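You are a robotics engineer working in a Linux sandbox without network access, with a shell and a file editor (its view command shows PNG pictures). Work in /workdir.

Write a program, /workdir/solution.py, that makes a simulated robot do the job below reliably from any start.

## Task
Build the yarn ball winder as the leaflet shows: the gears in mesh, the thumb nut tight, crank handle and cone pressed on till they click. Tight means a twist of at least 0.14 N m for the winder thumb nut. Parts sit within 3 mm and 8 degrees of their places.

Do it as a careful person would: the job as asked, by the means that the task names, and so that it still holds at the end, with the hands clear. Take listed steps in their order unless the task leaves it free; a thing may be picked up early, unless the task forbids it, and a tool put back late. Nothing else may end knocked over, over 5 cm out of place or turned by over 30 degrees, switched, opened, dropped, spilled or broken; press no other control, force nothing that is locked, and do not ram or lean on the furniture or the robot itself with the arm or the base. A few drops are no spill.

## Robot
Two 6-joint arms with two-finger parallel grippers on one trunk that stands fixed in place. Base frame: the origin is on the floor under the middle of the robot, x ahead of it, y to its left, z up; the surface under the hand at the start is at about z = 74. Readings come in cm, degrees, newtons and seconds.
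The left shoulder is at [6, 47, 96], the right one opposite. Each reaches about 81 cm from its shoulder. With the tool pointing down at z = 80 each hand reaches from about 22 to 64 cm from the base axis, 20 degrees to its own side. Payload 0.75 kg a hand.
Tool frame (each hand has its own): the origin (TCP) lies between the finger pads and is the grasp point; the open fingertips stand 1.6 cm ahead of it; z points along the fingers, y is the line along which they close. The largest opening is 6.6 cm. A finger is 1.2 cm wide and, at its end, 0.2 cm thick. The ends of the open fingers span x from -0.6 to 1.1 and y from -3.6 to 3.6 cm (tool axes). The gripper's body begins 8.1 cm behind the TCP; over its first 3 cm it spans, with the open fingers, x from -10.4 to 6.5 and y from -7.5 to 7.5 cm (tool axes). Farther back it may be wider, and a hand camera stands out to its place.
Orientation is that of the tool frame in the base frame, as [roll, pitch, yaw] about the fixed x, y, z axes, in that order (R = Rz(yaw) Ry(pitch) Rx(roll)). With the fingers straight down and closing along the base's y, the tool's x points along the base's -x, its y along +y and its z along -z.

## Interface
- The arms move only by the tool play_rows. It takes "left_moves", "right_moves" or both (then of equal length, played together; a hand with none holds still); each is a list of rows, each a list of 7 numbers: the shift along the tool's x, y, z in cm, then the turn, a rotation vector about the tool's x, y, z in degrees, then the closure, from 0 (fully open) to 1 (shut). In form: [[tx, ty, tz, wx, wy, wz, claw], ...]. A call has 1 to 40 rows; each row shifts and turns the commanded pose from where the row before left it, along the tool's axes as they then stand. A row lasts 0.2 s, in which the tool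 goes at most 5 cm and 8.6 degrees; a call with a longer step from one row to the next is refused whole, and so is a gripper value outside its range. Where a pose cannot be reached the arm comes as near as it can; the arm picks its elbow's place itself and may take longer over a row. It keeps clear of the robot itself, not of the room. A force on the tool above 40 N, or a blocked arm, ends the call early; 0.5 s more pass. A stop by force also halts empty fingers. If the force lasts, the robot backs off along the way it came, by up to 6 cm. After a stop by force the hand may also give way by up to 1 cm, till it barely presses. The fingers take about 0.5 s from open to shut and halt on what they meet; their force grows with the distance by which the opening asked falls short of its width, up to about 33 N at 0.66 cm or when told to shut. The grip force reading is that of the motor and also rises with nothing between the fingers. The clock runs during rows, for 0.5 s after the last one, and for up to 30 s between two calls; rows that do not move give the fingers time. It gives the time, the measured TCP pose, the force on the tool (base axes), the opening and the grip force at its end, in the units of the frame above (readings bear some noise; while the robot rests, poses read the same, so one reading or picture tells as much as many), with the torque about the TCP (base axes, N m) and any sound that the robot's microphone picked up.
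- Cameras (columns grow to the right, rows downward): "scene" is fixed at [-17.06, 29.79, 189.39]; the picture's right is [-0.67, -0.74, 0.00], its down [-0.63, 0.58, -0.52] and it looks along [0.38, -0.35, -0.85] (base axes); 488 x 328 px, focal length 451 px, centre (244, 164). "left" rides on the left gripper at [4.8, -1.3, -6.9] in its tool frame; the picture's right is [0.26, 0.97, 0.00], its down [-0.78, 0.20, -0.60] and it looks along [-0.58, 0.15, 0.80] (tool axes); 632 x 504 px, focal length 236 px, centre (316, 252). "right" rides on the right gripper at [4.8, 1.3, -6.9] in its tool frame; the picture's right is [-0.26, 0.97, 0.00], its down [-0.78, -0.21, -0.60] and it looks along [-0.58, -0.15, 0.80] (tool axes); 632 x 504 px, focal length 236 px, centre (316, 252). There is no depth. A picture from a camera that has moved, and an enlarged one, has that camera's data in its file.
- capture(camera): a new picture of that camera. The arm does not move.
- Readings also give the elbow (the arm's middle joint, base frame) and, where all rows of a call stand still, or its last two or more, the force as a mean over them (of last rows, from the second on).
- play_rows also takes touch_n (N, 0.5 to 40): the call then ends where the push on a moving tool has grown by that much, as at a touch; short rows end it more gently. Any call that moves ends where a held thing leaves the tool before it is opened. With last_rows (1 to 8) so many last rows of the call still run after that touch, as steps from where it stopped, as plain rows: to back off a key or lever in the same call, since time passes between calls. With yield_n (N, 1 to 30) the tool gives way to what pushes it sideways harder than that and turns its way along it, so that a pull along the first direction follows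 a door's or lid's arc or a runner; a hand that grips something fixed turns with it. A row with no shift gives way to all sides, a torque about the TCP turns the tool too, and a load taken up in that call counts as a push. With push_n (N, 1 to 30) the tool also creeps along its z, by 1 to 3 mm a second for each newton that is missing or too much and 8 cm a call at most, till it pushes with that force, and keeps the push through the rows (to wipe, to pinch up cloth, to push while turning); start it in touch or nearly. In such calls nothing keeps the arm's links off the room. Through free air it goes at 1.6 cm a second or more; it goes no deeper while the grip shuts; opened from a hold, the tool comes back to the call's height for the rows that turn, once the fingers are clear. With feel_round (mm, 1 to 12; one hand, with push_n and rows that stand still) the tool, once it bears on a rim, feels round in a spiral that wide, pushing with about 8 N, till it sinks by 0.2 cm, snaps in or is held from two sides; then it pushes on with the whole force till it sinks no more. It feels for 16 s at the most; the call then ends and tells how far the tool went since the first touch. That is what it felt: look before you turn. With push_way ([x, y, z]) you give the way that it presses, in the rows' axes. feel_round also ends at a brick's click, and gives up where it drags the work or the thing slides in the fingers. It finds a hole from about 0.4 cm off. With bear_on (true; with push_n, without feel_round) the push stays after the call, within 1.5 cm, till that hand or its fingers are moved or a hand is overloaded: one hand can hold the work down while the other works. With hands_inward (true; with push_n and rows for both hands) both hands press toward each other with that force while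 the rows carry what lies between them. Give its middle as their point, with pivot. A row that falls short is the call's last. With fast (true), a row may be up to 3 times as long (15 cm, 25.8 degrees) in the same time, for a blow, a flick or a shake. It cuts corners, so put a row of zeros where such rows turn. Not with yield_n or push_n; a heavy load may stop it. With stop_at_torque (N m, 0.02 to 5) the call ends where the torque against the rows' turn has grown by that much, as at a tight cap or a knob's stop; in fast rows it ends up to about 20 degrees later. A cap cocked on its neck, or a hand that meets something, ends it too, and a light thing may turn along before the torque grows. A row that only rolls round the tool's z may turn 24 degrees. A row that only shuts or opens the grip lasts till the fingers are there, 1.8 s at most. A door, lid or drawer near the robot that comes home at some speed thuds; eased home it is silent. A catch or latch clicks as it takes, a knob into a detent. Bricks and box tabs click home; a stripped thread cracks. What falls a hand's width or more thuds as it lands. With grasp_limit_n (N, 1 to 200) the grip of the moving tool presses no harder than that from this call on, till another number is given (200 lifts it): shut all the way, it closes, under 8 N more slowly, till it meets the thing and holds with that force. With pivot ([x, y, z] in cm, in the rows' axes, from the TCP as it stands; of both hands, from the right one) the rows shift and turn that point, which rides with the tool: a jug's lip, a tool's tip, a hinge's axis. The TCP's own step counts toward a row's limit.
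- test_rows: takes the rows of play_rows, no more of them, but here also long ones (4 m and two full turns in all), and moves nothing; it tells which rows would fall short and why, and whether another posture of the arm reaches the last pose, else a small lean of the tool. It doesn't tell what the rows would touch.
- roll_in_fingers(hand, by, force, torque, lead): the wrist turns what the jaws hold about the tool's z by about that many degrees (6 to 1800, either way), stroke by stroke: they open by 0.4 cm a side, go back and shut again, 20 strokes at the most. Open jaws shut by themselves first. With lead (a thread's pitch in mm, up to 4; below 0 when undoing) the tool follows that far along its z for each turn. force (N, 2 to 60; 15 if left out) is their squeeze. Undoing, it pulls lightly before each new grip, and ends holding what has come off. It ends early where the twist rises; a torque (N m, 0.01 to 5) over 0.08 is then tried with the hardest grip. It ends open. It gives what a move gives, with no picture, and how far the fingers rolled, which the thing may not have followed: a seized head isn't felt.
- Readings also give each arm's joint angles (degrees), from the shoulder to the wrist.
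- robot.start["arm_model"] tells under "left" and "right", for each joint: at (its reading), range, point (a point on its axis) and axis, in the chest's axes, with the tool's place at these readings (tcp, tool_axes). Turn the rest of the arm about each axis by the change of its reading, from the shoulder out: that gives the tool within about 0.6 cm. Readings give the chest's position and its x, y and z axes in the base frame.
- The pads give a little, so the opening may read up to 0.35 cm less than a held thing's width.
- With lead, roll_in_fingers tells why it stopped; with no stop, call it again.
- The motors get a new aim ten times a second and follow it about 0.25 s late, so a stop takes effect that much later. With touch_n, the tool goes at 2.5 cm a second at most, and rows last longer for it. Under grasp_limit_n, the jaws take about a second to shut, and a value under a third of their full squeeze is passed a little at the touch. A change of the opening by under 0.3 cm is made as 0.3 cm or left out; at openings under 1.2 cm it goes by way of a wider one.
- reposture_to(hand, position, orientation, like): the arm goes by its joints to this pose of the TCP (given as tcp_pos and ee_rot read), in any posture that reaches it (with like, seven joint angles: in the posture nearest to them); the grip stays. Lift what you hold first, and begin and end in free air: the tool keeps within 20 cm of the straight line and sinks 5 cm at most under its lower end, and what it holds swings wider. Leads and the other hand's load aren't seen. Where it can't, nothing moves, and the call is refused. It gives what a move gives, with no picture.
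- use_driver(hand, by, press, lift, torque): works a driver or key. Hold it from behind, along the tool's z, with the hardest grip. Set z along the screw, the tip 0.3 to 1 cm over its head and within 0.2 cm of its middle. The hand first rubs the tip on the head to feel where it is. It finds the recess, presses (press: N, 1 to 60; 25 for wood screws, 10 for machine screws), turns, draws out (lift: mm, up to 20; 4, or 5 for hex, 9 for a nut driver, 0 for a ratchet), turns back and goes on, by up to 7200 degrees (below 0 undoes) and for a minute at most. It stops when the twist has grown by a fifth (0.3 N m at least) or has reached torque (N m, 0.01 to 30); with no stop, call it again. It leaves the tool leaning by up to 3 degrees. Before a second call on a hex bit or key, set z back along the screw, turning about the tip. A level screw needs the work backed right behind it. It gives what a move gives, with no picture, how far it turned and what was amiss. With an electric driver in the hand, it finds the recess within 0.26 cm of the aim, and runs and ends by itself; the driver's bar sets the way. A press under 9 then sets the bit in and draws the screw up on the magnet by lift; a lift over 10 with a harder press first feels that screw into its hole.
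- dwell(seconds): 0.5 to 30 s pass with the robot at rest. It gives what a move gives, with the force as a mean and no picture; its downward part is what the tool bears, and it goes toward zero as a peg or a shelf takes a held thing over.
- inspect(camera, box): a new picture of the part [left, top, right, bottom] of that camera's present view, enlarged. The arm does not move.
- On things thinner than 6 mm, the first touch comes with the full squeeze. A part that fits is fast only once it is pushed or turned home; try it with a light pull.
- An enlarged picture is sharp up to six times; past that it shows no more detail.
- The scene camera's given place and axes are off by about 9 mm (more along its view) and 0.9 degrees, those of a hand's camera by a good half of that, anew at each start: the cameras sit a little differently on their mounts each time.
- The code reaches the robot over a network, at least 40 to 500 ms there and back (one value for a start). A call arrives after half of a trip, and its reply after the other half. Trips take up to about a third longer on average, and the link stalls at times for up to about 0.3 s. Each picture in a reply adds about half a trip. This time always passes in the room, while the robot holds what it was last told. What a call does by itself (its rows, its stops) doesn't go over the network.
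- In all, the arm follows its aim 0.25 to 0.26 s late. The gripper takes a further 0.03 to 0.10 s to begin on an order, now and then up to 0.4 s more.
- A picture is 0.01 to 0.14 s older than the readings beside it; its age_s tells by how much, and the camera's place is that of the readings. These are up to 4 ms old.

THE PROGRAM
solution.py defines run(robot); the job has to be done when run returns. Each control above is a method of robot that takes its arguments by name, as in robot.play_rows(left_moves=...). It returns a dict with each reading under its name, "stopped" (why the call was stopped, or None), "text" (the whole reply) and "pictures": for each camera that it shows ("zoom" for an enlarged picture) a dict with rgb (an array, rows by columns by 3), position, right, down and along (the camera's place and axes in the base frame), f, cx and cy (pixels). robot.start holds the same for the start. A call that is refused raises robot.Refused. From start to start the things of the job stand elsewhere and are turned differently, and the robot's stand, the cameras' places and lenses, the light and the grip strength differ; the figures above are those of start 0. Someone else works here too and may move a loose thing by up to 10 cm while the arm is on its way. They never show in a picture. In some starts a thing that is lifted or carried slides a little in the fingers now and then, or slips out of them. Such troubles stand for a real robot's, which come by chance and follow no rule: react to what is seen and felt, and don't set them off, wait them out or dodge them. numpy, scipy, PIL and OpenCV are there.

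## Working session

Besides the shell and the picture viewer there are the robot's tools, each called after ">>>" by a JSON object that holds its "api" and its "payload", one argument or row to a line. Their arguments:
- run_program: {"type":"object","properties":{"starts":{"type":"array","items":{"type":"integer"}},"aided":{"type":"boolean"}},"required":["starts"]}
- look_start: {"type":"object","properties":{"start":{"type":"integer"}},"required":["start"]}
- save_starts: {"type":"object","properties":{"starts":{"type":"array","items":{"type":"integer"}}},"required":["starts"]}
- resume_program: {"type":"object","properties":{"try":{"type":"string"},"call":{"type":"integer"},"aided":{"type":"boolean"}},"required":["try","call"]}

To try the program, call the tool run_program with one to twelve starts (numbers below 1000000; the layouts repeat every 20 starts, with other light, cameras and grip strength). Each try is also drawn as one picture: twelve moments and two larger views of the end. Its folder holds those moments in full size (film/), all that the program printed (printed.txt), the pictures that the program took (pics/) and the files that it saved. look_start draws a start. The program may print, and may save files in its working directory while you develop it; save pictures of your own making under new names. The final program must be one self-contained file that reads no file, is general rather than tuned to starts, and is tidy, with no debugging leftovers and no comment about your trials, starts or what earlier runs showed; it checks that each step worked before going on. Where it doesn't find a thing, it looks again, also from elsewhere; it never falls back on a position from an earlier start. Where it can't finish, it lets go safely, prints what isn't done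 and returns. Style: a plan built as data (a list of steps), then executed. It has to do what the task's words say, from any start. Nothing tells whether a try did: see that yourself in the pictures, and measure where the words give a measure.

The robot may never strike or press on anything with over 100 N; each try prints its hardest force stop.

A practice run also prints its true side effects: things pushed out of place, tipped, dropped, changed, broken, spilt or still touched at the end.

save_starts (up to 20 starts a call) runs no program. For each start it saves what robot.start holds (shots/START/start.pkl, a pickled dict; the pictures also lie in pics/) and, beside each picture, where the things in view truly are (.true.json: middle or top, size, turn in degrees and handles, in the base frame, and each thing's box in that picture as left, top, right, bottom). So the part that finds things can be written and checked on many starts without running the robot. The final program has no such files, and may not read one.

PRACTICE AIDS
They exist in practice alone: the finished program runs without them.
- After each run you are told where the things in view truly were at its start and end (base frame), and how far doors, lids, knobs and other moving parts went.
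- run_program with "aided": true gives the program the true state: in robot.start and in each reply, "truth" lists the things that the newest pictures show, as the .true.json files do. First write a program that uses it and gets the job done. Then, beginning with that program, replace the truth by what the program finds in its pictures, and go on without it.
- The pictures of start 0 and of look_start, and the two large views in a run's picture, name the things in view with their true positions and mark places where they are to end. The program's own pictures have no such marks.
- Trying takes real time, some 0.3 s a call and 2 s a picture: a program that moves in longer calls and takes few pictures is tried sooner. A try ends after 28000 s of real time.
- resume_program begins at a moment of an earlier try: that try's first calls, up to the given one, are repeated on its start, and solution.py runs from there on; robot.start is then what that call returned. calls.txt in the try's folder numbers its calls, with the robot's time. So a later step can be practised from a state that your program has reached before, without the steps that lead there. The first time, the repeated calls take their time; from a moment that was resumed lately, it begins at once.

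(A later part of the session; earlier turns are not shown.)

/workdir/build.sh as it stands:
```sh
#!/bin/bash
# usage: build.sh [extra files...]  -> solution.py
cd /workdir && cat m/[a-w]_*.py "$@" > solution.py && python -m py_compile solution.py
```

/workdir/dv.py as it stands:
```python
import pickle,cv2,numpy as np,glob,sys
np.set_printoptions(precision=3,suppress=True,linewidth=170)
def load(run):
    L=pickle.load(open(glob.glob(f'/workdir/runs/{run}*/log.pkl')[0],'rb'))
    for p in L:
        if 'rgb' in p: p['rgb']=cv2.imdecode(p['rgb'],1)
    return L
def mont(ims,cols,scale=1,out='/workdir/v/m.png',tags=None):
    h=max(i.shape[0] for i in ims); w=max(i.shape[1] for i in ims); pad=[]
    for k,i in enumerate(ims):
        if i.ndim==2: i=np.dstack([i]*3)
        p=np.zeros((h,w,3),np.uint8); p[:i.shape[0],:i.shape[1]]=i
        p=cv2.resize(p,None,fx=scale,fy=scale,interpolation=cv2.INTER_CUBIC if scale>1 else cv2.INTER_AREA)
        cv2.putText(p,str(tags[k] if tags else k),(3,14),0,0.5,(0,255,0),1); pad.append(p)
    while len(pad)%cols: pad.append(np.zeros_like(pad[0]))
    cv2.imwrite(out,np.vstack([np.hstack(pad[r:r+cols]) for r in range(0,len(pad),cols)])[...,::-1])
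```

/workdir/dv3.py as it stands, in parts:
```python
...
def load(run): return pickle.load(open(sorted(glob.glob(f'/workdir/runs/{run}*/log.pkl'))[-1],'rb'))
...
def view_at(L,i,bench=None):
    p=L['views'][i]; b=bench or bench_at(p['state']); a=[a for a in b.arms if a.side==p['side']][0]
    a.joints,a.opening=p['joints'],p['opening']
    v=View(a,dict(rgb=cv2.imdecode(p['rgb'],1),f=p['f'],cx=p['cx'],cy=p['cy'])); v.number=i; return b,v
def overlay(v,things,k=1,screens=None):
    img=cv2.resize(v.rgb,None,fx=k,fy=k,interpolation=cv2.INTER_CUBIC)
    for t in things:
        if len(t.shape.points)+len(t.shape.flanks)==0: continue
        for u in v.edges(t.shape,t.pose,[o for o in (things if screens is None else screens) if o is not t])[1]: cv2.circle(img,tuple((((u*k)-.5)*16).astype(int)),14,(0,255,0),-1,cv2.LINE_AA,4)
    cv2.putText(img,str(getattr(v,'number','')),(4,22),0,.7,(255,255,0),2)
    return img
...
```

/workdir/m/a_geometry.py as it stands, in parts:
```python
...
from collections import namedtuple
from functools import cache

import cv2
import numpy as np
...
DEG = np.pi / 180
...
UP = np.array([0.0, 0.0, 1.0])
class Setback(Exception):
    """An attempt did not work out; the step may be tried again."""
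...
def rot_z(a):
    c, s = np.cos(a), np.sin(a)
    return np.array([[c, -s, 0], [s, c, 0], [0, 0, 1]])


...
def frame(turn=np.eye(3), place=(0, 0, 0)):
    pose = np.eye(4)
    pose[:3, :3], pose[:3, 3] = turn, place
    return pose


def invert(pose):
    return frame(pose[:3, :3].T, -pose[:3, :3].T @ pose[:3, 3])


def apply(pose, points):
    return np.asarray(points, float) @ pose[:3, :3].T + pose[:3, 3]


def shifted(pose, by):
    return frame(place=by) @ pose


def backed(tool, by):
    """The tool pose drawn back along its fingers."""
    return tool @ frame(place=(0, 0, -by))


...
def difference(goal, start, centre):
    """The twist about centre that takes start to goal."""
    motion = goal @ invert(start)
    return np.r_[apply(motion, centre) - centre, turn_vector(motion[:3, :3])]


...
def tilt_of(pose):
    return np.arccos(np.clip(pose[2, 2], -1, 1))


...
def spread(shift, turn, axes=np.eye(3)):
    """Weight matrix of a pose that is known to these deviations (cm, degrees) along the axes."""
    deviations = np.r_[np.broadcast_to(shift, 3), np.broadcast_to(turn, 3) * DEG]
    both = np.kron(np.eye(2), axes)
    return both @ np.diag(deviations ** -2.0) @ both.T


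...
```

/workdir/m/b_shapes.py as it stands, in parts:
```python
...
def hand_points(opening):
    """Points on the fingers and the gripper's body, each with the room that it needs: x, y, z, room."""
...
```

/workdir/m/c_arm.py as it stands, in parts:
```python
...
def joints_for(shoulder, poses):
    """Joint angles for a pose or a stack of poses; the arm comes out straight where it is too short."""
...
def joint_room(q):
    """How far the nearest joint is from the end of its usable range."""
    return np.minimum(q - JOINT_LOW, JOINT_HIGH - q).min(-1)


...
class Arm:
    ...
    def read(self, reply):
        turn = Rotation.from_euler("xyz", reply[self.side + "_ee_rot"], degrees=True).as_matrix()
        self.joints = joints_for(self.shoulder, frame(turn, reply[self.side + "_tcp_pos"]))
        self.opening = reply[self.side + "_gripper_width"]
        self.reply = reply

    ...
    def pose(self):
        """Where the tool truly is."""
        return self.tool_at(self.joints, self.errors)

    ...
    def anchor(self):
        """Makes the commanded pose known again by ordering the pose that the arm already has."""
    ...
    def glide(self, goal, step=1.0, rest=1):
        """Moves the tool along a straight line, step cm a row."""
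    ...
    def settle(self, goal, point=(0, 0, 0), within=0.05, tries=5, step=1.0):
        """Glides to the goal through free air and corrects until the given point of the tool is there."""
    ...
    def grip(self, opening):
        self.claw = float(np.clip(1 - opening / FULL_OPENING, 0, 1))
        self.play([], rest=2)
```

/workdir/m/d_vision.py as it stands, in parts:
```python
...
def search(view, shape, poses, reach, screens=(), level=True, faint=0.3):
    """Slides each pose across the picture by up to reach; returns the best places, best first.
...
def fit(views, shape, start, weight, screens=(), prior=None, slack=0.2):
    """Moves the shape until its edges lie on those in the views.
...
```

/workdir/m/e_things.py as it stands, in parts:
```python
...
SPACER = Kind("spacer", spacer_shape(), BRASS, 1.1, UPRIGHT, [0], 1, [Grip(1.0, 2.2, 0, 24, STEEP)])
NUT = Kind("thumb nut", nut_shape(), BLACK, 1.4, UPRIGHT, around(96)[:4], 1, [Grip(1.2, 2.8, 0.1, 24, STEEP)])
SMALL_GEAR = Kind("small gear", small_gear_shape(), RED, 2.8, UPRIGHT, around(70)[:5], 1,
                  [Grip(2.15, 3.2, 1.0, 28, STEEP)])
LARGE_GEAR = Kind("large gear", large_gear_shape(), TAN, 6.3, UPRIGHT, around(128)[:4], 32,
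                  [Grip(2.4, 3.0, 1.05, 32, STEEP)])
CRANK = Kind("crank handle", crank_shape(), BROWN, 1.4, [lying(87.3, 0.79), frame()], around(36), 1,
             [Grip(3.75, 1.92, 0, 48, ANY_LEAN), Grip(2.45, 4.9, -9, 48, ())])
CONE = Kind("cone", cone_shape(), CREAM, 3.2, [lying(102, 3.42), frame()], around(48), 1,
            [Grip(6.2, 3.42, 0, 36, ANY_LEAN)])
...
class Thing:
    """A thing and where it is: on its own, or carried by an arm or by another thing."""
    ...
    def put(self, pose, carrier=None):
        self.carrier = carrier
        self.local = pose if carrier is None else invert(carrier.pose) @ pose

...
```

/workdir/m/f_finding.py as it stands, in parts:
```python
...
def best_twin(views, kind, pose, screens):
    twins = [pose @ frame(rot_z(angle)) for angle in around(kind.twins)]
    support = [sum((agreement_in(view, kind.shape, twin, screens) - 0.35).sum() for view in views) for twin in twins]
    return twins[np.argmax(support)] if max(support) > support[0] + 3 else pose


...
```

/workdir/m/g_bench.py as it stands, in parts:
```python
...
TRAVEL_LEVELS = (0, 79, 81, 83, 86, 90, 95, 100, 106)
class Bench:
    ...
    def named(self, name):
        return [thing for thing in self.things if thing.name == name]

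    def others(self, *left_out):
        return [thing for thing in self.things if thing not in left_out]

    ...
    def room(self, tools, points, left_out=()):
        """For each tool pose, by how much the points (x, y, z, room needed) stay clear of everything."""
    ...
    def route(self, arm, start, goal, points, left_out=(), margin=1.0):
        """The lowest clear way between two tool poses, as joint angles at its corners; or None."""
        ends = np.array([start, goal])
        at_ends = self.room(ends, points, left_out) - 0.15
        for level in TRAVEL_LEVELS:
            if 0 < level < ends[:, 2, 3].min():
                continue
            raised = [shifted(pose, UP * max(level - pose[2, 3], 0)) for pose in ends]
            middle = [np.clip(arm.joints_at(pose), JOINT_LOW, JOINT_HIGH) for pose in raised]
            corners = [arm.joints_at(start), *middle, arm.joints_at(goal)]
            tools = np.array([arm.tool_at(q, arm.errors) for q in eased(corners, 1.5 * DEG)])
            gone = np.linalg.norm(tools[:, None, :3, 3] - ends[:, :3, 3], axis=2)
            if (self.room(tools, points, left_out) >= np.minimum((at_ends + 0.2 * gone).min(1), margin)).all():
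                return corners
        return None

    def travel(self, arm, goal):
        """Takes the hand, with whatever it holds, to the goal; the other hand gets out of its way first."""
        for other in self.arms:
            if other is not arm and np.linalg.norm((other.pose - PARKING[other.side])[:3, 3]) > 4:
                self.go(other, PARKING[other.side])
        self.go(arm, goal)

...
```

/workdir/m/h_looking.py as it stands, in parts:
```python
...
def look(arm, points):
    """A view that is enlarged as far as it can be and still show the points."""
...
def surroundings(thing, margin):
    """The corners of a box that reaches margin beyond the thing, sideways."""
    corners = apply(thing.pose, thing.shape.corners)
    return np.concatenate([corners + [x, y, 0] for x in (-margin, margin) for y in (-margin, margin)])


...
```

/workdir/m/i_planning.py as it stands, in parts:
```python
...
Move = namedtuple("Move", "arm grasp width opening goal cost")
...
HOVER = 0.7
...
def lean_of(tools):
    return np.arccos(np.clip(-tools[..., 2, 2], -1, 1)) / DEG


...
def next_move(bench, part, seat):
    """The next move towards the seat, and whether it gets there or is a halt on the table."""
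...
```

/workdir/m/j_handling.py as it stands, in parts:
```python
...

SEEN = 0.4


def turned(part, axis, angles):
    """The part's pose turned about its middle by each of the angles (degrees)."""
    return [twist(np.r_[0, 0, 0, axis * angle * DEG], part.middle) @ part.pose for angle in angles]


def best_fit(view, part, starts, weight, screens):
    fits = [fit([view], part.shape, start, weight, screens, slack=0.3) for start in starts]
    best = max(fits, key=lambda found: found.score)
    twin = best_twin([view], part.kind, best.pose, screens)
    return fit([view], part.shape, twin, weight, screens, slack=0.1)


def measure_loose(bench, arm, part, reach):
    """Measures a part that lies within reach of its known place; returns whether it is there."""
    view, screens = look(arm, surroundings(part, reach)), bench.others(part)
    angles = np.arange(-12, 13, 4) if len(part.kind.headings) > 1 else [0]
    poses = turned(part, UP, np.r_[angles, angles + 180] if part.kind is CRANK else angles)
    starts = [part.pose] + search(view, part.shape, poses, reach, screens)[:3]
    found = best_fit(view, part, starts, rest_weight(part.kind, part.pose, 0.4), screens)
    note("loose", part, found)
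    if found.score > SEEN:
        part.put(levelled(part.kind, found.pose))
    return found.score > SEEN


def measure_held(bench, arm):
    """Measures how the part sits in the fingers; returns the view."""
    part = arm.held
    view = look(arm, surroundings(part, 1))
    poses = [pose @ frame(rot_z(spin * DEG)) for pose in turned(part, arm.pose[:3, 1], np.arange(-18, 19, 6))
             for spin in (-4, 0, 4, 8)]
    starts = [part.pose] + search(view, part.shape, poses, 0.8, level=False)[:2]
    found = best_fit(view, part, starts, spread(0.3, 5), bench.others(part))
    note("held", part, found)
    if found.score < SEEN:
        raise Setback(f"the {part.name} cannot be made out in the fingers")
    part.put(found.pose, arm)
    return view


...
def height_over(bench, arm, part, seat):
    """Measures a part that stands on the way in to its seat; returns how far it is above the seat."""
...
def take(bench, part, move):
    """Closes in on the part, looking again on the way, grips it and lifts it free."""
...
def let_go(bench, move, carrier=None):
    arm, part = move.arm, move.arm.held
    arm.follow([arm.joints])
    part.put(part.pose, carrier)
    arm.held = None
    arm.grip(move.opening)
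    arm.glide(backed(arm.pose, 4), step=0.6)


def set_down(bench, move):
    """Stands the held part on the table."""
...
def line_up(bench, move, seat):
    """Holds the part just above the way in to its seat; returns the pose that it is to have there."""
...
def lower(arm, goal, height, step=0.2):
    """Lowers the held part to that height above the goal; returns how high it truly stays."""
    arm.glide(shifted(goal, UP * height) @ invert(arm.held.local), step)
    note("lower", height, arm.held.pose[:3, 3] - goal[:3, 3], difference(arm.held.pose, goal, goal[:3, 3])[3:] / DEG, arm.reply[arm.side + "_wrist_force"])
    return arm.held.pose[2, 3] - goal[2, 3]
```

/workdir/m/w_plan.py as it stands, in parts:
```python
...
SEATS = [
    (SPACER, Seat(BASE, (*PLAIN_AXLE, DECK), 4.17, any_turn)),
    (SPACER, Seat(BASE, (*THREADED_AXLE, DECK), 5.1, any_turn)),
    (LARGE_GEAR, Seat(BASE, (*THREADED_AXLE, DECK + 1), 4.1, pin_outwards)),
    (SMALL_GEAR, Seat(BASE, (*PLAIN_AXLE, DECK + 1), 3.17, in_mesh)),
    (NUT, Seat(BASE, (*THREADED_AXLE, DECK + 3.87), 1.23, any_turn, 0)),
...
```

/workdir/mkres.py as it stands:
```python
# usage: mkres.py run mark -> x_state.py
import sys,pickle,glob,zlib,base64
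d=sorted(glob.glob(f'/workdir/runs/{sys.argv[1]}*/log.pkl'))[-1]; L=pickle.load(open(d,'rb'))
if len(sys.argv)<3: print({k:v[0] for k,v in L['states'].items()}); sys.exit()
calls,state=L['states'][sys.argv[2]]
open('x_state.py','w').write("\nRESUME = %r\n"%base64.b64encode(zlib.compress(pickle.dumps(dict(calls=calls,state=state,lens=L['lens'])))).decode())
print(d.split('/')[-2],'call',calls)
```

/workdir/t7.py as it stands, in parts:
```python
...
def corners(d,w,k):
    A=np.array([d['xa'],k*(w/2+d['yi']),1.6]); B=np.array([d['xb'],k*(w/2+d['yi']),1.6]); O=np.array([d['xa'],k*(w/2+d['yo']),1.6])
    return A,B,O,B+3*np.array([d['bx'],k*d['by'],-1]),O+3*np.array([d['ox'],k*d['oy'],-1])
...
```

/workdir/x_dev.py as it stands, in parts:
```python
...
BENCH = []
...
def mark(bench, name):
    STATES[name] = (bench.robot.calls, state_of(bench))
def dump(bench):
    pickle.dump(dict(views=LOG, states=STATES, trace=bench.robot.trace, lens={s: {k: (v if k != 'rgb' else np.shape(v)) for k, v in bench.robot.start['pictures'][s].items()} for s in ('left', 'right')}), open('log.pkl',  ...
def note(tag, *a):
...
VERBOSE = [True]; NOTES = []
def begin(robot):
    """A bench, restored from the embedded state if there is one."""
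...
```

>>> {"api": "resume_program", "payload": {
  "try": "015_start0",
  "call": 197,
  "aided": true
}}

```text
start 0: the program ran to its end; ended at 376 s after 10 calls; force stops 0; side effects: winder nut is still touched; picture: runs/019_start0/film.png
truly, at the start (base frame, cm): brass spacer middle [31.8, 10.5, 74.5], turned 23.0 degrees; brass spacer middle [22.8, -25.4, 74.5], turned 44.0 degrees; large gear middle [38.0, -42.6, 75.7], turned 104.0 degrees; small gear middle [49.3, -2.7, 76.0], turned 88.0 degrees; yarn guide middle [45.2, 13.0, 80.0], turned -90.0 degrees; winder thumb nut middle [21.4, -6.6, 74.6], turned -87.0 degrees; crank handle middle [40.6, -4.1, 76.9], turned -117.0 degrees; winding cone middle [52.4, -18.4, 76.6], turned -33.0 degrees; parts holder middle [45.2, 10.0, 75.6], turned -90.0 degrees; safety pin box middle [42.5, 29.0, 74.8], turned -97.0 degrees; leaflet middle [67.1, -6.3, 87.3], turned -90.0 degrees; teal mailer right inner wall middle [32.8, 37.7, 74.1], turned to 0.0 degrees (shut 90.0, open 0.0); teal mailer right wall top middle [32.8, 41.4, 74.1], turned to 0.0 degrees (shut 90.0, open 0.0); teal mailer right outer wall middle [32.8, 45.2, 74.1], turned to 0.0 degrees (shut 90.0, open 0.0)
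truly, at the end (base frame, cm): large gear middle [38.2, -18.7, 78.7], turned 164.0 degrees; small gear middle [38.2, -9.5, 79.0], turned 140.0 degrees; yarn guide middle [45.2, 13.0, 80.0], turned -90.0 degrees; winder thumb nut middle [21.3, -6.5, 76.3], turned -86.0 degrees; crank handle middle [25.8, 0.1, 76.4], turned 56.0 degrees; winding cone middle [52.4, -18.4, 76.6], turned -33.0 degrees; parts holder middle [45.2, 10.0, 75.6], turned -90.0 degrees; teal mailer right inner wall middle [32.8, 37.7, 74.1], turned to 0.0 degrees (shut 90.0, open 0.0); teal mailer right wall top middle [32.8, 41.4, 74.1], turned to 0.0 degrees (shut 90.0, open 0.0); teal mailer right outer wall middle [32.8, 45.2, 74.1], turned to 0.0 degrees (shut 90.0, open 0.0); teal mailer right front ear middle [23.1, 46.1, 74.1], turned to -0.0 degrees (shut 90.0, open 0.0); safety pin box middle [42.5, 29.0, 74.8], turned -97.0 degrees; teal mailer right back ear middle [42.5, 46.1, 74.1], turned to 0.0 degrees (shut 90.0, open 0.0); teal mailer front wall middle [23.0, 59.0, 74.1], turned to 0.0 degrees (shut 90.0, open 0.0); teal mailer middle [32.8, 59.0, 74.1], turned -90.0 degrees; teal mailer right lid wing middle [52.4, 47.2, 74.1], turned to 0.0 degrees (shut 90.0, open 0.0)
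truly, parts that move: teal mailer right inner wall turns from 90 (shut) to 0 (open) degrees: 0 at the start, 0 to 0 on the way, 0 at the end; teal mailer right wall top turns from 90 (shut) to 0 (open) degrees: 0 at the start, 0 to 0 on the way, 0 at the end; teal mailer right outer wall turns from 90 (shut) to 0 (open) degrees: 0 at the start, 0 to 0 on the way, 0 at the end; teal mailer right front ear turns from 90 (shut) to 0 (open) degrees: -0 at the start, -0 to -0 on the way, -0 at the end; teal mailer right back ear turns from 90 (shut) to 0 (open) degrees: 0 at the start, 0 to 0 on the way, 0 at the end; teal mailer front wall turns from 90 (shut) to 0 (open) degrees: 0 at the start, 0 to 0 on the way, 0 at the end; teal mailer right lid wing turns from 90 (shut) to 0 (open) degrees: 0 at the start, 0 to 0 on the way, 0 at the end
Traceback (most recent call last):
  File "solution.py", line 1739, in run
    take(bench, part, move)
    ~~~~^^^^^^^^^^^^^^^^^^^
  File "solution.py", line 1528, in take
    measure_held(bench, arm)
    ~~~~~~~~~~~~^^^^^^^^^^^^
  File "solution.py", line 1467, in measure_held
    raise Setback(f"the {part.name} cannot be made out in the fingers")
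<run_path>.Setback: the thumb nut cannot be made out in the fingers
```

```bash
cd /workdir && cat runs/019_start0/notes.txt; echo; python - <<'E'
__name__='x'; exec(open('/workdir/dv3.py').read())
L=load('019'); b,v=view_at(L,2); BENCH.append(b); b.robot.calls=0; part=b.named(NUT.name)[0]; arm=b.arms[0]
ims=[overlay(v,[part])]
poses = [pose @ frame(rot_z(spin * DEG)) for pose in turned(part, arm.pose[:3, 1], np.arange(-18, 19, 6)) for spin in (-4, 0, 4, 8)]
for s in [part.pose]+search(v, part.shape, poses, 0.8, level=False)[:6]:
    f=fit([v],part.shape,s,spread(.3,5),slack=.3); print(round(f.score,2),difference(s,part.pose,part.middle)*[1,1,1,57,57,57],difference(f.pose,part.pose,part.middle)*[1,1,1,57,57,57])
    ims.append(overlay(v,[Thing(NUT,f.pose)]))
mont(ims[:3],3,.66)
E
```

```text
c201 v0 loose thumb nut s0.74 n97 d[0.16 0.   0.02] [ 0.3  0.2 -8.7]
c203 v1 loose thumb nut s0.61 n97 d[-0.04  0.03  0.03] [-0.2 -0.2  0.2]
c205 v1 grip 2.63 2.80
c207 v2 held thumb nut s0.33 n75 d[-0.07  0.09 -0.02] [-2.3 -1.5  0. ]
0.46 [0. 0. 0. 0. 0. 0.] [-0.046  0.035  0.015 -1.499 -0.423  0.005]
0.42 [-0.042  0.019  0.034 -0.887 -5.903  0.05 ] [-0.022  0.021  0.065 -1.627 -1.901 -0.057]
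0.29 [-0.019  0.071  0.033 -0.694 -5.96  -3.926] [-0.159  0.082 -0.173 -1.314 -1.108 -4.04 ]
0.42 [-0.042  0.019  0.034  0.     0.     0.   ] [-0.049  0.043  0.011 -1.982 -0.748  0.008]
0.3 [-0.042  0.019  0.034 -1.079 -5.84   4.026] [-0.097  0.055 -0.059 -0.454 -1.222  3.969]
0.32 [-0.042  0.019  0.034 -1.271 -5.772  8.002] [ 0.066 -0.036  0.135 -3.596 -4.269  7.871]
0.28 [-0.042  0.019  0.034  0.013  0.029  3.979] [-0.106  0.052 -0.075 -0.511 -0.928  3.989]
```

View /workdir/v/m.png

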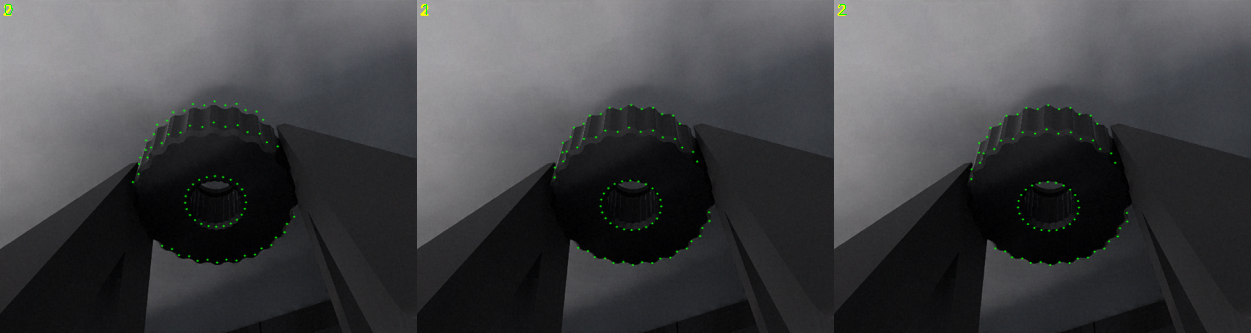

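```bash
cd /workdir && python - <<'E'
s=open('m/j_handling.py').read()
s=s.replace('''    twin = best_twin([view], part.kind, best.pose, screens)
    return fit([view], part.shape, twin, weight, screens, slack=0.1)
''','''    return best._replace(pose=best_twin([view], part.kind, best.pose, screens))
''')
s=s.replace('''    found = best_fit(view, part, starts, spread(0.3, 5), bench.others(part))
    note("held", part, found)
    if found.score < SEEN:
        raise Setback(f"the {part.name} cannot be made out in the fingers")
    part.put(found.pose, arm)
''','''    against_pads = np.r_[0, 0, 0, np.cross(part.pose[:3, 2], arm.pose[:3, 1])] / (0.7 * DEG)
    found = best_fit(view, part, starts, spread(0.3, 5) + np.outer(against_pads, against_pads), bench.others(part))
    note("held", part, found)
    if found.score > FAINTLY_SEEN:
        part.put(found.pose, arm)
''')
s=s.replace("SEEN = 0.4\n","SEEN, FAINTLY_SEEN = 0.36, 0.28\n")
open('m/j_handling.py','w').write(s)
E
./build.sh x_dev.py x_state.py x_run6.py
```

```text
(no output)
```

>>> {"api": "resume_program", "payload": {
  "try": "015_start0",
  "call": 197,
  "aided": true
}}

```text
start 0: the program ran to its end; ended at 590 s after 110 calls; force stops 0; side effects: none; picture: runs/020_start0/film.png
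truly, at the start (base frame, cm): brass spacer middle [31.8, 10.5, 74.5], turned 23.0 degrees; brass spacer middle [22.8, -25.4, 74.5], turned 44.0 degrees; large gear middle [38.0, -42.6, 75.7], turned 104.0 degrees; small gear middle [49.3, -2.7, 76.0], turned 88.0 degrees; yarn guide middle [45.2, 13.0, 80.0], turned -90.0 degrees; winder thumb nut middle [21.4, -6.6, 74.6], turned -87.0 degrees; crank handle middle [40.6, -4.1, 76.9], turned -117.0 degrees; winding cone middle [52.4, -18.4, 76.6], turned -33.0 degrees; parts holder middle [45.2, 10.0, 75.6], turned -90.0 degrees; safety pin box middle [42.5, 29.0, 74.8], turned -97.0 degrees; leaflet middle [67.1, -6.3, 87.3], turned -90.0 degrees; teal mailer right inner wall middle [32.8, 37.7, 74.1], turned to 0.0 degrees (shut 90.0, open 0.0); teal mailer right wall top middle [32.8, 41.4, 74.1], turned to 0.0 degrees (shut 90.0, open 0.0); teal mailer right outer wall middle [32.8, 45.2, 74.1], turned to 0.0 degrees (shut 90.0, open 0.0)
truly, at the end (base frame, cm): large gear middle [38.2, -18.7, 78.7], turned 164.0 degrees; small gear middle [38.2, -9.5, 79.0], turned 140.0 degrees; yarn guide middle [45.2, 13.0, 80.0], turned -90.0 degrees; winder thumb nut middle [38.2, -18.7, 80.5], turned -106.0 degrees; crank handle middle [25.8, 0.1, 76.4], turned 56.0 degrees; winding cone middle [52.4, -18.4, 76.6], turned -33.0 degrees; parts holder middle [45.2, 10.0, 75.6], turned -90.0 degrees; teal mailer right inner wall middle [32.8, 37.7, 74.1], turned to 0.0 degrees (shut 90.0, open 0.0); teal mailer right wall top middle [32.8, 41.4, 74.1], turned to 0.0 degrees (shut 90.0, open 0.0); safety pin box middle [42.5, 29.0, 74.8], turned -97.0 degrees; teal mailer right outer wall middle [32.8, 45.2, 74.1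], turned to 0.0 degrees (shut 90.0, open 0.0); teal mailer right front ear middle [23.1, 46.1, 74.1], turned to -0.0 degrees (shut 90.0, open 0.0); teal mailer right back ear middle [42.5, 46.1, 74.1], turned to 0.0 degrees (shut 90.0, open 0.0); leaflet middle [67.1, -6.3, 87.3], turned -90.0 degrees; teal mailer front wall middle [23.0, 59.0, 74.1], turned to 0.0 degrees (shut 90.0, open 0.0); teal mailer middle [32.8, 59.0, 74.1], turned -90.0 degrees
truly, parts that move: teal mailer right inner wall turns from 90 (shut) to 0 (open) degrees: 0 at the start, 0 to 0 on the way, 0 at the end; teal mailer right wall top turns from 90 (shut) to 0 (open) degrees: 0 at the start, 0 to 0 on the way, 0 at the end; teal mailer right outer wall turns from 90 (shut) to 0 (open) degrees: 0 at the start, 0 to 0 on the way, 0 at the end; teal mailer right front ear turns from 90 (shut) to 0 (open) degrees: -0 at the start, -0 to -0 on the way, -0 at the end; teal mailer right back ear turns from 90 (shut) to 0 (open) degrees: 0 at the start, 0 to 0 on the way, 0 at the end; teal mailer front wall turns from 90 (shut) to 0 (open) degrees: 0 at the start, 0 to 0 on the way, 0 at the end; teal mailer right lid wing turns from 90 (shut) to 0 (open) degrees: 0 at the start, 0 to 0 on the way, 0 at the end
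height 0.06768285274273467
c304 v23 loose crank handle s0.57 n59 d[ 0.25  0.36 -0.25] [ 0.5  0.2 11.7]
c307 v24 loose crank handle s0.55 n66 d[-0.02 -0.02  0.02] [  0.5  -0.  175.8]
Traceback (most recent call last):
  File "solution.py", line 1738, in run
    take(bench, part, move)
    ~~~~^^^^^^^^^^^^^^^^^^^
  File "solution.py", line 1519, in take
    arm.settle(part.pose @ move.grasp, within=0.12, tries=3, step=0.6)
    ~~~~~~~~~~^^^^^^^^^^^^^^^^^^^^^^^^^^^^^^^^^^^^^^^^^^^^^^^^^^^^^^^^
  File "solution.py", line 513, in settle
    self.glide(goal, step)
    ~~~~~~~~~~^^^^^^^^^^^^
  File "solution.py", line 507, in glide
    raise Setback(f"the {self.side} arm cannot reach that far")
<run_path>.Setback: the right arm cannot reach that far
```

```bash
cd /workdir && grep -v -e gear -e base runs/020_start0/notes.txt; python - <<'E'
import pickle
L=pickle.load(open('/workdir/runs/020_start0/log.pkl','rb'))
print([(t['foot_top_z'][0],t['yaw']) for v in L['views'][4::2] for t in v['truth'] if 'nut' in t['name']])
E
```

```text
c201 v0 loose thumb nut s0.74 n97 d[0.14 0.01 0.04] [ 0.3  0.2 -8.8]
c203 v1 loose thumb nut s0.60 n97 d[-0.02  0.    0.02] [-0.3 -0.1  0.9]
c205 v1 grip 2.63 2.80
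c207 v2 held thumb nut s0.56 n74 d[ 0.02 -0.1  -0.03] [-0.3  0.1 -0.1]
c209 v3 held thumb nut s0.62 n73 d[0. 0. 0.] [ 0. -0.  0.]
c210 v4 miss [ 0.02 -0.15  0.03] [-0.15  0.13 -0.01]
c214 v4 lower 0.58 [ 0.01 -0.    0.87] [-0.06 -0.06 -0.05] [ 0.3  0.1 11.1]
c216 v4 stroke True -61.67 2.30
c220 v6 over thumb nut s0.70 n91 d[-0.2   1.09  0.14] [ 0.8 -0.3  8. ] [0.02 0.   0.83]
c225 v6 torque 0.08 0.14
c226 v6 torque 0.11 0.12
c227 v6 torque 0.14 0.12
c228 v6 torque 0.11 0.12
c229 v6 torque 0.06 0.08
c230 v6 torque 0.08 0.11
c231 v6 torque 0.13 0.12
c232 v6 torque 0.13 0.14
c233 v6 torque 0.11 0.11
c234 v6 torque 0.13 0.14
c235 v6 stroke False 173.95 2.61
c239 v8 over thumb nut s0.73 n95 d[-0.03 -0.01 -0.12] [-0.1  0.1 -4. ] [0.01 0.01 0.71]
c242 v8 stroke False 149.12 2.63
c246 v10 over thumb nut s0.71 n95 d[ 0.01 -0.03 -0.13] [ 0.  -0.1  0. ] [0.01 0.01 0.62]
c249 v10 stroke False 148.96 2.63
c253 v12 over thumb nut s0.72 n95 d[ 0.    0.02 -0.08] [ 0.   0.1 -0. ] [0.01 0.   0.5 ]
c257 v12 stroke False 149.21 2.63
c261 v14 over thumb nut s0.71 n95 d[ 0.01 -0.01 -0.12] [-0.  -0.1  0. ] [0.01 0.01 0.4 ]
c265 v14 stroke False 149.38 2.63
c269 v16 over thumb nut s0.69 n95 d[ 0.01  0.01 -0.1 ] [ 0.1  0.  -0. ] [0.02 0.01 0.3 ]
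c274 v16 stroke False 148.99 2.61
c278 v18 over thumb nut s0.66 n96 d[-0.03  0.   -0.13] [-0.1  0.1  0. ] [0.02 0.01 0.2 ]
c283 v18 stroke False 148.63 2.61
c287 v20 over thumb nut s0.65 n95 d[ 0.01  0.01 -0.08] [ 0.   0.1 -0. ] [0.   0.01 0.08]
c290 v20 stroke True -138.29 2.61
c294 v22 over thumb nut s0.51 n95 d[-0.02  0.01 -0.04] [ 0.1  0.3 -0. ] [-0.    0.01  0.07]
c297 v22 torque 0.45 0.20
c304 v23 loose crank handle s0.57 n59 d[ 0.25  0.36 -0.25] [ 0.5  0.2 11.7]
c307 v24 loose crank handle s0.55 n66 d[-0.02 -0.02  0.02] [  0.5  -0.  175.8]
[(81.7, -106.0), (80.6, -133.0), (80.5, -93.0), (80.4, -32.0), (80.3, 28.0), (80.2, 87.0), (80.1, 147.0), (80.0, -153.0), (79.9, -93.0), (79.9, -106.0), (79.9, -106.0)]
```

```bash
cd /workdir && python - <<'E'
s=open('m/j_handling.py').read()
s=s.replace('''    angles = np.arange(-12, 13, 4) if len(part.kind.headings) > 1 else [0]
    poses = turned(part, UP, np.r_[angles, angles + 180] if part.kind is CRANK else angles)
''','''    angles = np.arange(-12, 13, 4)
    if part.kind in (SPACER, CRANK, CONE) and tilt_of(part.pose) < 45 * DEG:
        angles = [0]
    elif part.kind is CRANK:
        angles = np.r_[angles, angles + 180]
    poses = turned(part, UP, angles)
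''')
s=s.replace('''for spin in (-4, 0, 4, 8)]
    starts = [part.pose]''','''for spin in spins_of(part)]
    starts = [part.pose]''').replace("for spin in (-4, 0, 4, 8)]","for spin in spins_of(part)]")
s=s.replace('''def best_fit(''','''def spins_of(part):
    """The turns about its own axis (degrees) by which a toothed part may have crept."""
    return (0, -4, 4, 8) if part.kind in (NUT, SMALL_GEAR, LARGE_GEAR) else (0,)


def best_fit(''')
open('m/j_handling.py','w').write(s)
E
cat > x_run7.py <<'E'

def say(arm, r):
    arm.read(r)
    extra = {k: v for k, v in r.items() if not k.startswith(('left', 'right', 'chest', 'text', 'stopped', 'pictures', 'truth'))}
    print('  ', r['stopped'], extra, 'part', arm.held.pose[:3, 3], 'F', r.get(arm.side + '_mean force'), arm.opening)

def run(robot):
    bench = begin(robot); R = bench.robot; VERBOSE[0] = False
    try:
        for kind, seat in SEATS[5:7]:
          for k in range(3):
            part = bench.named(kind.name)[0]
            move, last = next_move(bench, part, seat); arm = move.arm
            print('==', part.name, arm.side, 'lean', round(lean_of(part.pose @ move.grasp)), round(lean_of(move.goal @ move.grasp)), last)
            take(bench, part, move)
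            mark(bench, f'taken {kind.name}{k}')
            if not last: set_down(bench, move); continue
            bench.travel(arm, shifted(move.goal, UP * (seat.depth + HOVER)) @ invert(part.local))
            goal = line_up(bench, move, seat)
            VERBOSE[0] = True
            lower(arm, goal, seat.depth - 0.8)
            lower(arm, goal, -0.2)
            mark(bench, kind.name + ' on')
            for f in (8, 14, 20, 26):
                r = R.play_rows(right_moves=[[0] * 6 + [1]] * 10, push_n=f); say(arm, r)
                measure_held(bench, arm); note('h', part.pose[:3, 3] - goal[:3, 3], [t['foot_top_z'] for t in R.truth if kind.name in t['name']])
            arm.anchor()
            let_go(bench, move)
            height_over(bench, arm, part, seat); part.fitted = True
            mark(bench, kind.name); VERBOSE[0] = False
            break
    except Exception:
        traceback.print_exc(file=__import__('sys').stdout)
    dump(bench)
E
python mkres.py 020 "nut";  ./build.sh x_dev.py x_state.py x_run7.py
```

```text
020_start0 call 299
```

>>> {"api": "resume_program", "payload": {
  "try": "020_start0",
  "call": 299,
  "aided": true
}}

```text
start 0: the program ran to its end; ended at 684 s after 63 calls; force stops 0; side effects: none; picture: runs/021_start0/film.png
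truly, at the start (base frame, cm): brass spacer middle [31.8, 10.5, 74.5], turned 23.0 degrees; brass spacer middle [22.8, -25.4, 74.5], turned 44.0 degrees; large gear middle [38.0, -42.6, 75.7], turned 104.0 degrees; small gear middle [49.3, -2.7, 76.0], turned 88.0 degrees; yarn guide middle [45.2, 13.0, 80.0], turned -90.0 degrees; winder thumb nut middle [21.4, -6.6, 74.6], turned -87.0 degrees; crank handle middle [40.6, -4.1, 76.9], turned -117.0 degrees; winding cone middle [52.4, -18.4, 76.6], turned -33.0 degrees; parts holder middle [45.2, 10.0, 75.6], turned -90.0 degrees; safety pin box middle [42.5, 29.0, 74.8], turned -97.0 degrees; leaflet middle [67.1, -6.3, 87.3], turned -90.0 degrees; teal mailer right inner wall middle [32.8, 37.7, 74.1], turned to 0.0 degrees (shut 90.0, open 0.0); teal mailer right wall top middle [32.8, 41.4, 74.1], turned to 0.0 degrees (shut 90.0, open 0.0); teal mailer right outer wall middle [32.8, 45.2, 74.1], turned to 0.0 degrees (shut 90.0, open 0.0)
truly, at the end (base frame, cm): large gear middle [38.2, -18.7, 78.7], turned 156.0 degrees; small gear middle [38.2, -9.5, 79.0], turned 157.0 degrees; yarn guide middle [45.2, 13.0, 80.0], turned -90.0 degrees; winder thumb nut middle [38.2, -18.7, 80.5], turned -106.0 degrees; crank handle middle [34.2, -16.9, 80.7], turned 25.0 degrees; winding cone middle [50.5, -37.8, 78.6], turned -160.0 degrees; teal mailer right inner wall middle [32.8, 37.7, 74.1], turned to 0.0 degrees (shut 90.0, open 0.0); teal mailer right wall top middle [32.8, 41.4, 74.1], turned to 0.0 degrees (shut 90.0, open 0.0); teal mailer right outer wall middle [32.8, 45.2, 74.1], turned to 0.0 degrees (shut 90.0, open 0.0); teal mailer right front ear middle [23.1, 46.1, 74.1], turned to -0.0 degrees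 (shut 90.0, open 0.0); safety pin box middle [42.5, 29.0, 74.8], turned -97.0 degrees; teal mailer right back ear middle [42.5, 46.1, 74.1], turned to 0.0 degrees (shut 90.0, open 0.0); leaflet middle [67.1, -6.3, 87.3], turned -90.0 degrees; teal mailer front wall middle [23.0, 59.0, 74.1], turned to 0.0 degrees (shut 90.0, open 0.0); teal mailer middle [32.8, 59.0, 74.1], turned -90.0 degrees; parts holder middle [45.2, 10.0, 75.6], turned -90.0 degrees
truly, parts that move: teal mailer right inner wall turns from 90 (shut) to 0 (open) degrees: 0 at the start, 0 to 0 on the way, 0 at the end; teal mailer right wall top turns from 90 (shut) to 0 (open) degrees: 0 at the start, 0 to 0 on the way, 0 at the end; teal mailer right outer wall turns from 90 (shut) to 0 (open) degrees: 0 at the start, 0 to 0 on the way, 0 at the end; teal mailer right front ear turns from 90 (shut) to 0 (open) degrees: -0 at the start, -0 to -0 on the way, -0 at the end; teal mailer right back ear turns from 90 (shut) to 0 (open) degrees: 0 at the start, 0 to 0 on the way, 0 at the end; teal mailer front wall turns from 90 (shut) to 0 (open) degrees: 0 at the start, 0 to 0 on the way, 0 at the end; teal mailer right lid wing turns from 90 (shut) to 0 (open) degrees: 0 at the start, 0 to 0 on the way, 0 at the end
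== crank handle right lean 1 0 True
c325 v6 lower 1.40 [0.02 0.   1.27] [ 0.05  0.09 -0.44] [-1.5 -1.   3.4]
c326 v6 lower -0.20 [0.1  0.23 0.19] [ 0.61 -0.36 -0.2 ] [ 0.6 -0.9 12. ]
   None {'clock': 621.3} part [ 34.77 -16.69  78.33] F [0.37, 0.55, 11.29] 1.51
c328 v7 held crank handle s0.60 n44 d[-0.    0.    0.01] [-0.5 -0.5  0.1]
c328 v7 h [0.13 0.25 0.2 ] [[78.2 83.1]]
   None {'clock': 624.2} part [ 34.85 -16.52  78.2 ] F [-0.95, 0.08, 15.43] 1.49
c330 v8 held crank handle s0.60 n36 d[-0.02  0.07  0.01] [-1.1 -0.5 -0.3]
c330 v8 h [0.2  0.46 0.07] [[78.1 83.1]]
   None {'clock': 627.1, 'heard': 'snap'} part [ 34.92 -16.29  77.83] F [-1.46, -0.16, 20.67] 1.48
c332 v9 held crank handle s0.60 n31 d[-0.02  0.03  0.29] [-0.9 -0.3 -0.3]
c332 v9 h [ 0.26  0.66 -0.02] [[78. 83.]]
   None {'clock': 630.0} part [ 35.02 -16.17  76.7 ] F [-0.51, 1.48, 24.31] 1.46
c334 v10 held crank handle s0.04 n23 d[ 0.04 -0.07 -0.05] [ 0.6  0.2 -0.1]
c334 v10 h [ 0.37  0.78 -1.44] [[78. 83.]]
c340 v12 gear small gear s0.72 n26 d[ 0.    0.06 -0.1 ] [-0.   0.  -9.9]
c340 v12 gear large gear s0.69 n227 d[ 0.02 -0.01 -0.02] [-0.2 -0.1 -7.4]
c340 v12 base base s0.71 n292 d[ 0.02 -0.01 -0.03] [-0.2 -0.1  0. ]
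c340 v12 over crank handle s0.65 n59 d[-0.03 -0.38  1.55] [0.8 2.3 0. ] [ 0.04 -0.04  0.16]
== cone right lean 50 52 False
== cone right lean 0 0 True
Traceback (most recent call last):
  File "solution.py", line 1746, in run
    take(bench, part, move)
    ~~~~^^^^^^^^^^^^^^^^^^^
  File "solution.py", line 1522, in take
    bench.travel(arm, backed(planned, STAND_OFFS[0]))
    ~~~~~~~~~~~~^^^^^^^^^^^^^^^^^^^^^^^^^^^^^^^^^^^^^
  File "solution.py", line 1061, in travel
    self.go(arm, goal)
    ~~~~~~~^^^^^^^^^^^
  File "solution.py", line 1067, in go
    raise Setback(f"the {arm.side} hand has no clear way")
<run_path>.Setback: the right hand has no clear way
```

```bash
cd /workdir && grep -v -e gear -e base runs/021_start0/notes.txt | sed -n '1,8p;17,40p'; python - <<'E'
s=open('m/g_bench.py').read()
s=s.replace('''        at_ends = self.room(ends, points, left_out) - 0.15
        for level in TRAVEL_LEVELS:
''','''        at_ends = self.room(ends, points, left_out) - 0.15
        for widening, level in product((0.2, 0.03), TRAVEL_LEVELS):
''').replace("at_ends + 0.2 * gone","at_ends + widening * gone")
open('m/g_bench.py','w').write(s)
s=open('m/a_geometry.py').read()
s=s.replace("from functools import cache\n","from functools import cache\nfrom itertools import product\n")
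open('m/a_geometry.py','w').write(s)
s=open('m/j_handling.py').read()
s=s.replace('''    arm.glide(backed(arm.pose, 4), step=0.6)
''','''    withdraw(bench, arm)


def withdraw(bench, arm):
    """Draws the hand back along its fingers: by 4 cm, or further where that is free."""
    tools = np.array([backed(arm.pose, by) for by in (4, 6, 8)])
    free = (joint_room(joints_for(arm.shoulder, tools)) > 0) & (bench.room(tools, hand_points(round(arm.opening, 1))) > 0)
    arm.glide(tools[np.cumprod(free[1:]).sum()], step=0.6)
''')
open('m/j_handling.py','w').write(s)
E
cat > x_run8.py <<'E'

def say(arm, r):
    arm.read(r)
    print('  ', r['stopped'], r.get('heard'), 'tip', apply(arm.pose, TIP) - TOP[0], 'F', r.get(arm.side + '_mean force'), arm.opening)
TIP = (0.38, 0, 1.6); TOP = [0]
def run(robot):
    bench = begin(robot); R = bench.robot; arm = bench.arms[0]; VERBOSE[0] = False
    try:
        for kind, seat in SEATS[5:7]:
          for k in range(3):
            part = bench.named(kind.name)[0]
            if kind is CRANK:
                move = Move(arm, None, 1.9, 3.2, None, 0)
            else:
                move, last = next_move(bench, part, seat); arm = move.arm
                print('==', part.name, arm.side, 'lean', round(lean_of(part.pose @ move.grasp)), round(lean_of(move.goal @ move.grasp)), last)
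                take(bench, part, move)
                if not last: set_down(bench, move); continue
                bench.travel(arm, shifted(move.goal, UP * (seat.depth + HOVER)) @ invert(part.local))
                goal = line_up(bench, move, seat)
                VERBOSE[0] = True
                lower(arm, goal, seat.depth - 0.8)
                lower(arm, goal, -0.1)
                mark(bench, kind.name + ' on')
            let_go(bench, move)
            print('height', height_over(bench, arm, part, seat), [t['foot_top_z'] for t in R.truth if kind.name in t['name']])
            arm.grip(0)
            top = apply(part.pose, (0, 0, part.shape.corners[:, 2].max())); TOP[0] = top
            tool = frame(arm.pose[:3, :3], top) @ frame(place=-np.array(TIP))
            arm.settle(shifted(tool, UP * 0.5), TIP, within=0.1, tries=3)
            look(arm, surroundings(part, 1))
            arm.glide(shifted(tool, -0.2 * UP), 0.2)
            mark(bench, kind.name + ' touched')
            for f in (8, 11, 14, 17, 20, 23, 26, 30):
                r = R.play_rows(right_moves=[[0] * 6 + [1]] * 8, push_n=f); say(arm, r)
                if r.get('heard'): break
            look(arm, surroundings(part, 1))
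            arm.anchor(); withdraw(bench, arm); arm.grip(4)
            print('height', height_over(bench, arm, part, seat), [t['foot_top_z'] for t in R.truth if kind.name in t['name']]); part.fitted = True
            mark(bench, kind.name); VERBOSE[0] = False
            break
    except Exception:
        traceback.print_exc(file=__import__('sys').stdout)
    dump(bench)
E
python mkres.py 021 "crank handle on";  ./build.sh x_dev.py x_state.py x_run8.py
```

```text
c305 v0 loose crank handle s0.57 n60 d[ 0.23  0.34 -0.26] [ 0.6  0.2 -0.7]
c308 v1 loose crank handle s0.56 n64 d[ 0.01 -0.02  0.09] [ 0.1  0.2 -0.1]
c312 v1 grip 1.55 1.92
c314 v2 held crank handle s0.60 n48 d[-0.12 -0.42  0.23] [-0.7  0.4  0.1]
c316 v3 held crank handle s0.60 n44 d[0.   0.01 0.12] [ 0.2  0.  -0. ]
c317 v4 miss [-0.37 -0.42 -0.34] [-0.4   0.16 -0.12]
c322 v5 held crank handle s0.63 n44 d[ 0. -0.  0.] [ 0. -0.  0.]
c323 v6 miss [0.03 0.01 0.  ] [ 0.34  0.26 -0.26]
c334 v10 held crank handle s0.04 n23 d[ 0.04 -0.07 -0.05] [ 0.6  0.2 -0.1]
c334 v10 h [ 0.37  0.78 -1.44] [[78. 83.]]
c340 v12 over crank handle s0.65 n59 d[-0.03 -0.38  1.55] [0.8 2.3 0. ] [ 0.04 -0.04  0.16]
c346 v13 loose cone s0.76 n146 d[-0.1  -0.06 -0.06] [-0.6  0.2 -0.7]
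c348 v14 loose cone s0.72 n123 d[ 0.03 -0.04  0.02] [ 0.2 -0.1 -0.1]
c350 v14 grip 3.29 3.42
c352 v15 held cone s0.73 n73 d[ 0.06 -0.02  0.06] [-0.3  0.1  0.4]
c355 v16 held cone s0.70 n75 d[-0.01  0.   -0.01] [-0.2  0.1  0. ]
c361 v17 loose cone s0.69 n126 d[ 0.31  0.08 -0.01] [-0.2 -0.   0. ]
021_start0 call 326
```

>>> {"api": "resume_program", "payload": {
  "try": "021_start0",
  "call": 326,
  "aided": true
}}

```text
start 0: the program ran to its end; ended at 753 s after 78 calls; force stops 0; side effects: none; picture: runs/022_start0/film.png
truly, at the start (base frame, cm): brass spacer middle [31.8, 10.5, 74.5], turned 23.0 degrees; brass spacer middle [22.8, -25.4, 74.5], turned 44.0 degrees; large gear middle [38.0, -42.6, 75.7], turned 104.0 degrees; small gear middle [49.3, -2.7, 76.0], turned 88.0 degrees; yarn guide middle [45.2, 13.0, 80.0], turned -90.0 degrees; winder thumb nut middle [21.4, -6.6, 74.6], turned -87.0 degrees; crank handle middle [40.6, -4.1, 76.9], turned -117.0 degrees; winding cone middle [52.4, -18.4, 76.6], turned -33.0 degrees; parts holder middle [45.2, 10.0, 75.6], turned -90.0 degrees; safety pin box middle [42.5, 29.0, 74.8], turned -97.0 degrees; leaflet middle [67.1, -6.3, 87.3], turned -90.0 degrees; teal mailer right inner wall middle [32.8, 37.7, 74.1], turned to 0.0 degrees (shut 90.0, open 0.0); teal mailer right wall top middle [32.8, 41.4, 74.1], turned to 0.0 degrees (shut 90.0, open 0.0); teal mailer right outer wall middle [32.8, 45.2, 74.1], turned to 0.0 degrees (shut 90.0, open 0.0)
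truly, at the end (base frame, cm): large gear middle [38.2, -18.7, 78.7], turned 151.0 degrees; small gear middle [38.2, -9.5, 79.0], turned 168.0 degrees; yarn guide middle [45.2, 13.0, 80.0], turned -90.0 degrees; winder thumb nut middle [38.2, -18.7, 80.5], turned -106.0 degrees; crank handle middle [34.4, -16.6, 80.7], turned 26.0 degrees; winding cone middle [38.2, -9.5, 83.8], turned -129.0 degrees; parts holder middle [45.2, 10.0, 75.6], turned -90.0 degrees; leaflet middle [67.1, -6.3, 87.3], turned -90.0 degrees; teal mailer right inner wall middle [32.8, 37.7, 74.1], turned to 0.0 degrees (shut 90.0, open 0.0); teal mailer right wall top middle [32.8, 41.4, 74.1], turned to 0.0 degrees (shut 90.0, open 0.0); teal mailer right outer wall middle [32.8, 45.2, 74.1], turned to 0.0 degrees (shut 90.0, open 0.0); teal mailer right front ear middle [23.1, 46.1, 74.1], turned to -0.0 degrees (shut 90.0, open 0.0); safety pin box middle [42.5, 29.0, 74.8], turned -97.0 degrees; teal mailer right back ear middle [42.5, 46.1, 74.1], turned to 0.0 degrees (shut 90.0, open 0.0); teal mailer front wall middle [23.0, 59.0, 74.1], turned to 0.0 degrees (shut 90.0, open 0.0); teal mailer middle [32.8, 59.0, 74.1], turned -90.0 degrees
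truly, parts that move: teal mailer right inner wall turns from 90 (shut) to 0 (open) degrees: 0 at the start, 0 to 0 on the way, 0 at the end; teal mailer right wall top turns from 90 (shut) to 0 (open) degrees: 0 at the start, 0 to 0 on the way, 0 at the end; teal mailer right outer wall turns from 90 (shut) to 0 (open) degrees: 0 at the start, 0 to 0 on the way, 0 at the end; teal mailer right front ear turns from 90 (shut) to 0 (open) degrees: -0 at the start, -0 to -0 on the way, -0 at the end; teal mailer right back ear turns from 90 (shut) to 0 (open) degrees: 0 at the start, 0 to 0 on the way, 0 at the end; teal mailer front wall turns from 90 (shut) to 0 (open) degrees: 0 at the start, 0 to 0 on the way, 0 at the end
height 0.07736032748083232 [[78.3, 83.2]]
   None None tip [ 0.06  0.28 -0.01] F [-0.69, 1.69, 10.83] 0.0
   None None tip [ 0.09  0.36 -0.02] F [-1.09, 1.29, 13.26] 0.0
   None None tip [ 0.13  0.46 -0.05] F [-1.4, 1.31, 15.96] 0.0
   None None tip [ 0.2   0.58 -0.04] F [-2.26, 0.42, 18.71] 0.0
   None snap tip [ 0.27  0.68 -0.15] F [-1.63, 1.94, 22.18] 0.0
height -0.056481160416424814 [[78.2, 83.1]]
== cone right lean 50 52 False
== cone right lean 0 0 True
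c383 v15 lower 1.05 [-0.08 -0.04  1.02] [-0.13  0.21 -0.05] [2.2 1.6 3.7]
c384 v15 lower -0.10 [-0.01  0.02  0.22] [-0.05  0.08 -0.01] [1.6 0.8 8.9]
c389 v17 gear small gear s0.00 n0 d[ 0. -0. -0.] [ -0.    0.  -10.3]
c389 v17 gear large gear s0.74 n350 d[ 0.01 -0.06 -0.07] [ 0.  -0.1 -0.1]
c389 v17 base base s0.77 n494 d[ 0.   -0.04 -0.03] [ 0.1 -0.   0. ]
c389 v17 over cone s0.77 n132 d[-0.01 -0.02  0.03] [0.1 0.  0. ] [-0.02  0.05  0.27]
height 0.26727780259562905 [[79.3, 88.5]]
   None None tip [0.14 0.15 0.24] F [0.31, 1.02, 11.35] 0.0
   None None tip [0.21 0.23 0.22] F [1.21, 2.03, 13.47] 0.0
   None None tip [0.32 0.33 0.22] F [3.37, 4.54, 16.3] 0.0
   None None tip [0.37 0.44 0.2 ] F [3.45, 5.08, 18.94] 0.0
   None snap tip [0.34 0.42 0.15] F [1.75, 3.15, 22.37] 0.0
c404 v21 gear small gear s0.00 n0 d[ 0. -0. -0.] [ -0.    0.  -10.3]
c404 v21 gear large gear s0.78 n419 d[ 0.06 -0.01 -0.05] [-0.  -0.1  0.1]
c404 v21 base base s0.79 n572 d[ 0.06  0.01 -0.01] [ 0.1 -0.  -0. ]
c404 v21 over cone s0.78 n133 d[-0.02 -0.06 -0.1 ] [ 0.  -0.1  0. ] [-0.03 -0.01  0.16]
height 0.16264292429833915 [[79.2, 88.4]]
```

```bash
cd /workdir && python - <<'E'
__name__='x'; exec(open('/workdir/dv3.py').read())
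L=load('022'); print([(i,v['call']) for i,v in enumerate(L['views'])], {k:v[0] for k,v in L['states'].items()})
E
python dv3.py 022 "[2,3,4,14,15,18,19,20,21]" 3 .66 0
```

```text
[(0, 330), (1, 331), (2, 334), (3, 341), (4, 345), (5, 346), (6, 352), (7, 354), (8, 359), (9, 362), (10, 368), (11, 372), (12, 374), (13, 378), (14, 380), (15, 381), (16, 388), (17, 389), (18, 392), (19, 399), (20, 403), (21, 404)] {'crank handle touched': 335, 'crank handle': 346, 'cone on': 384, 'cone touched': 393, 'cone': 404}
```

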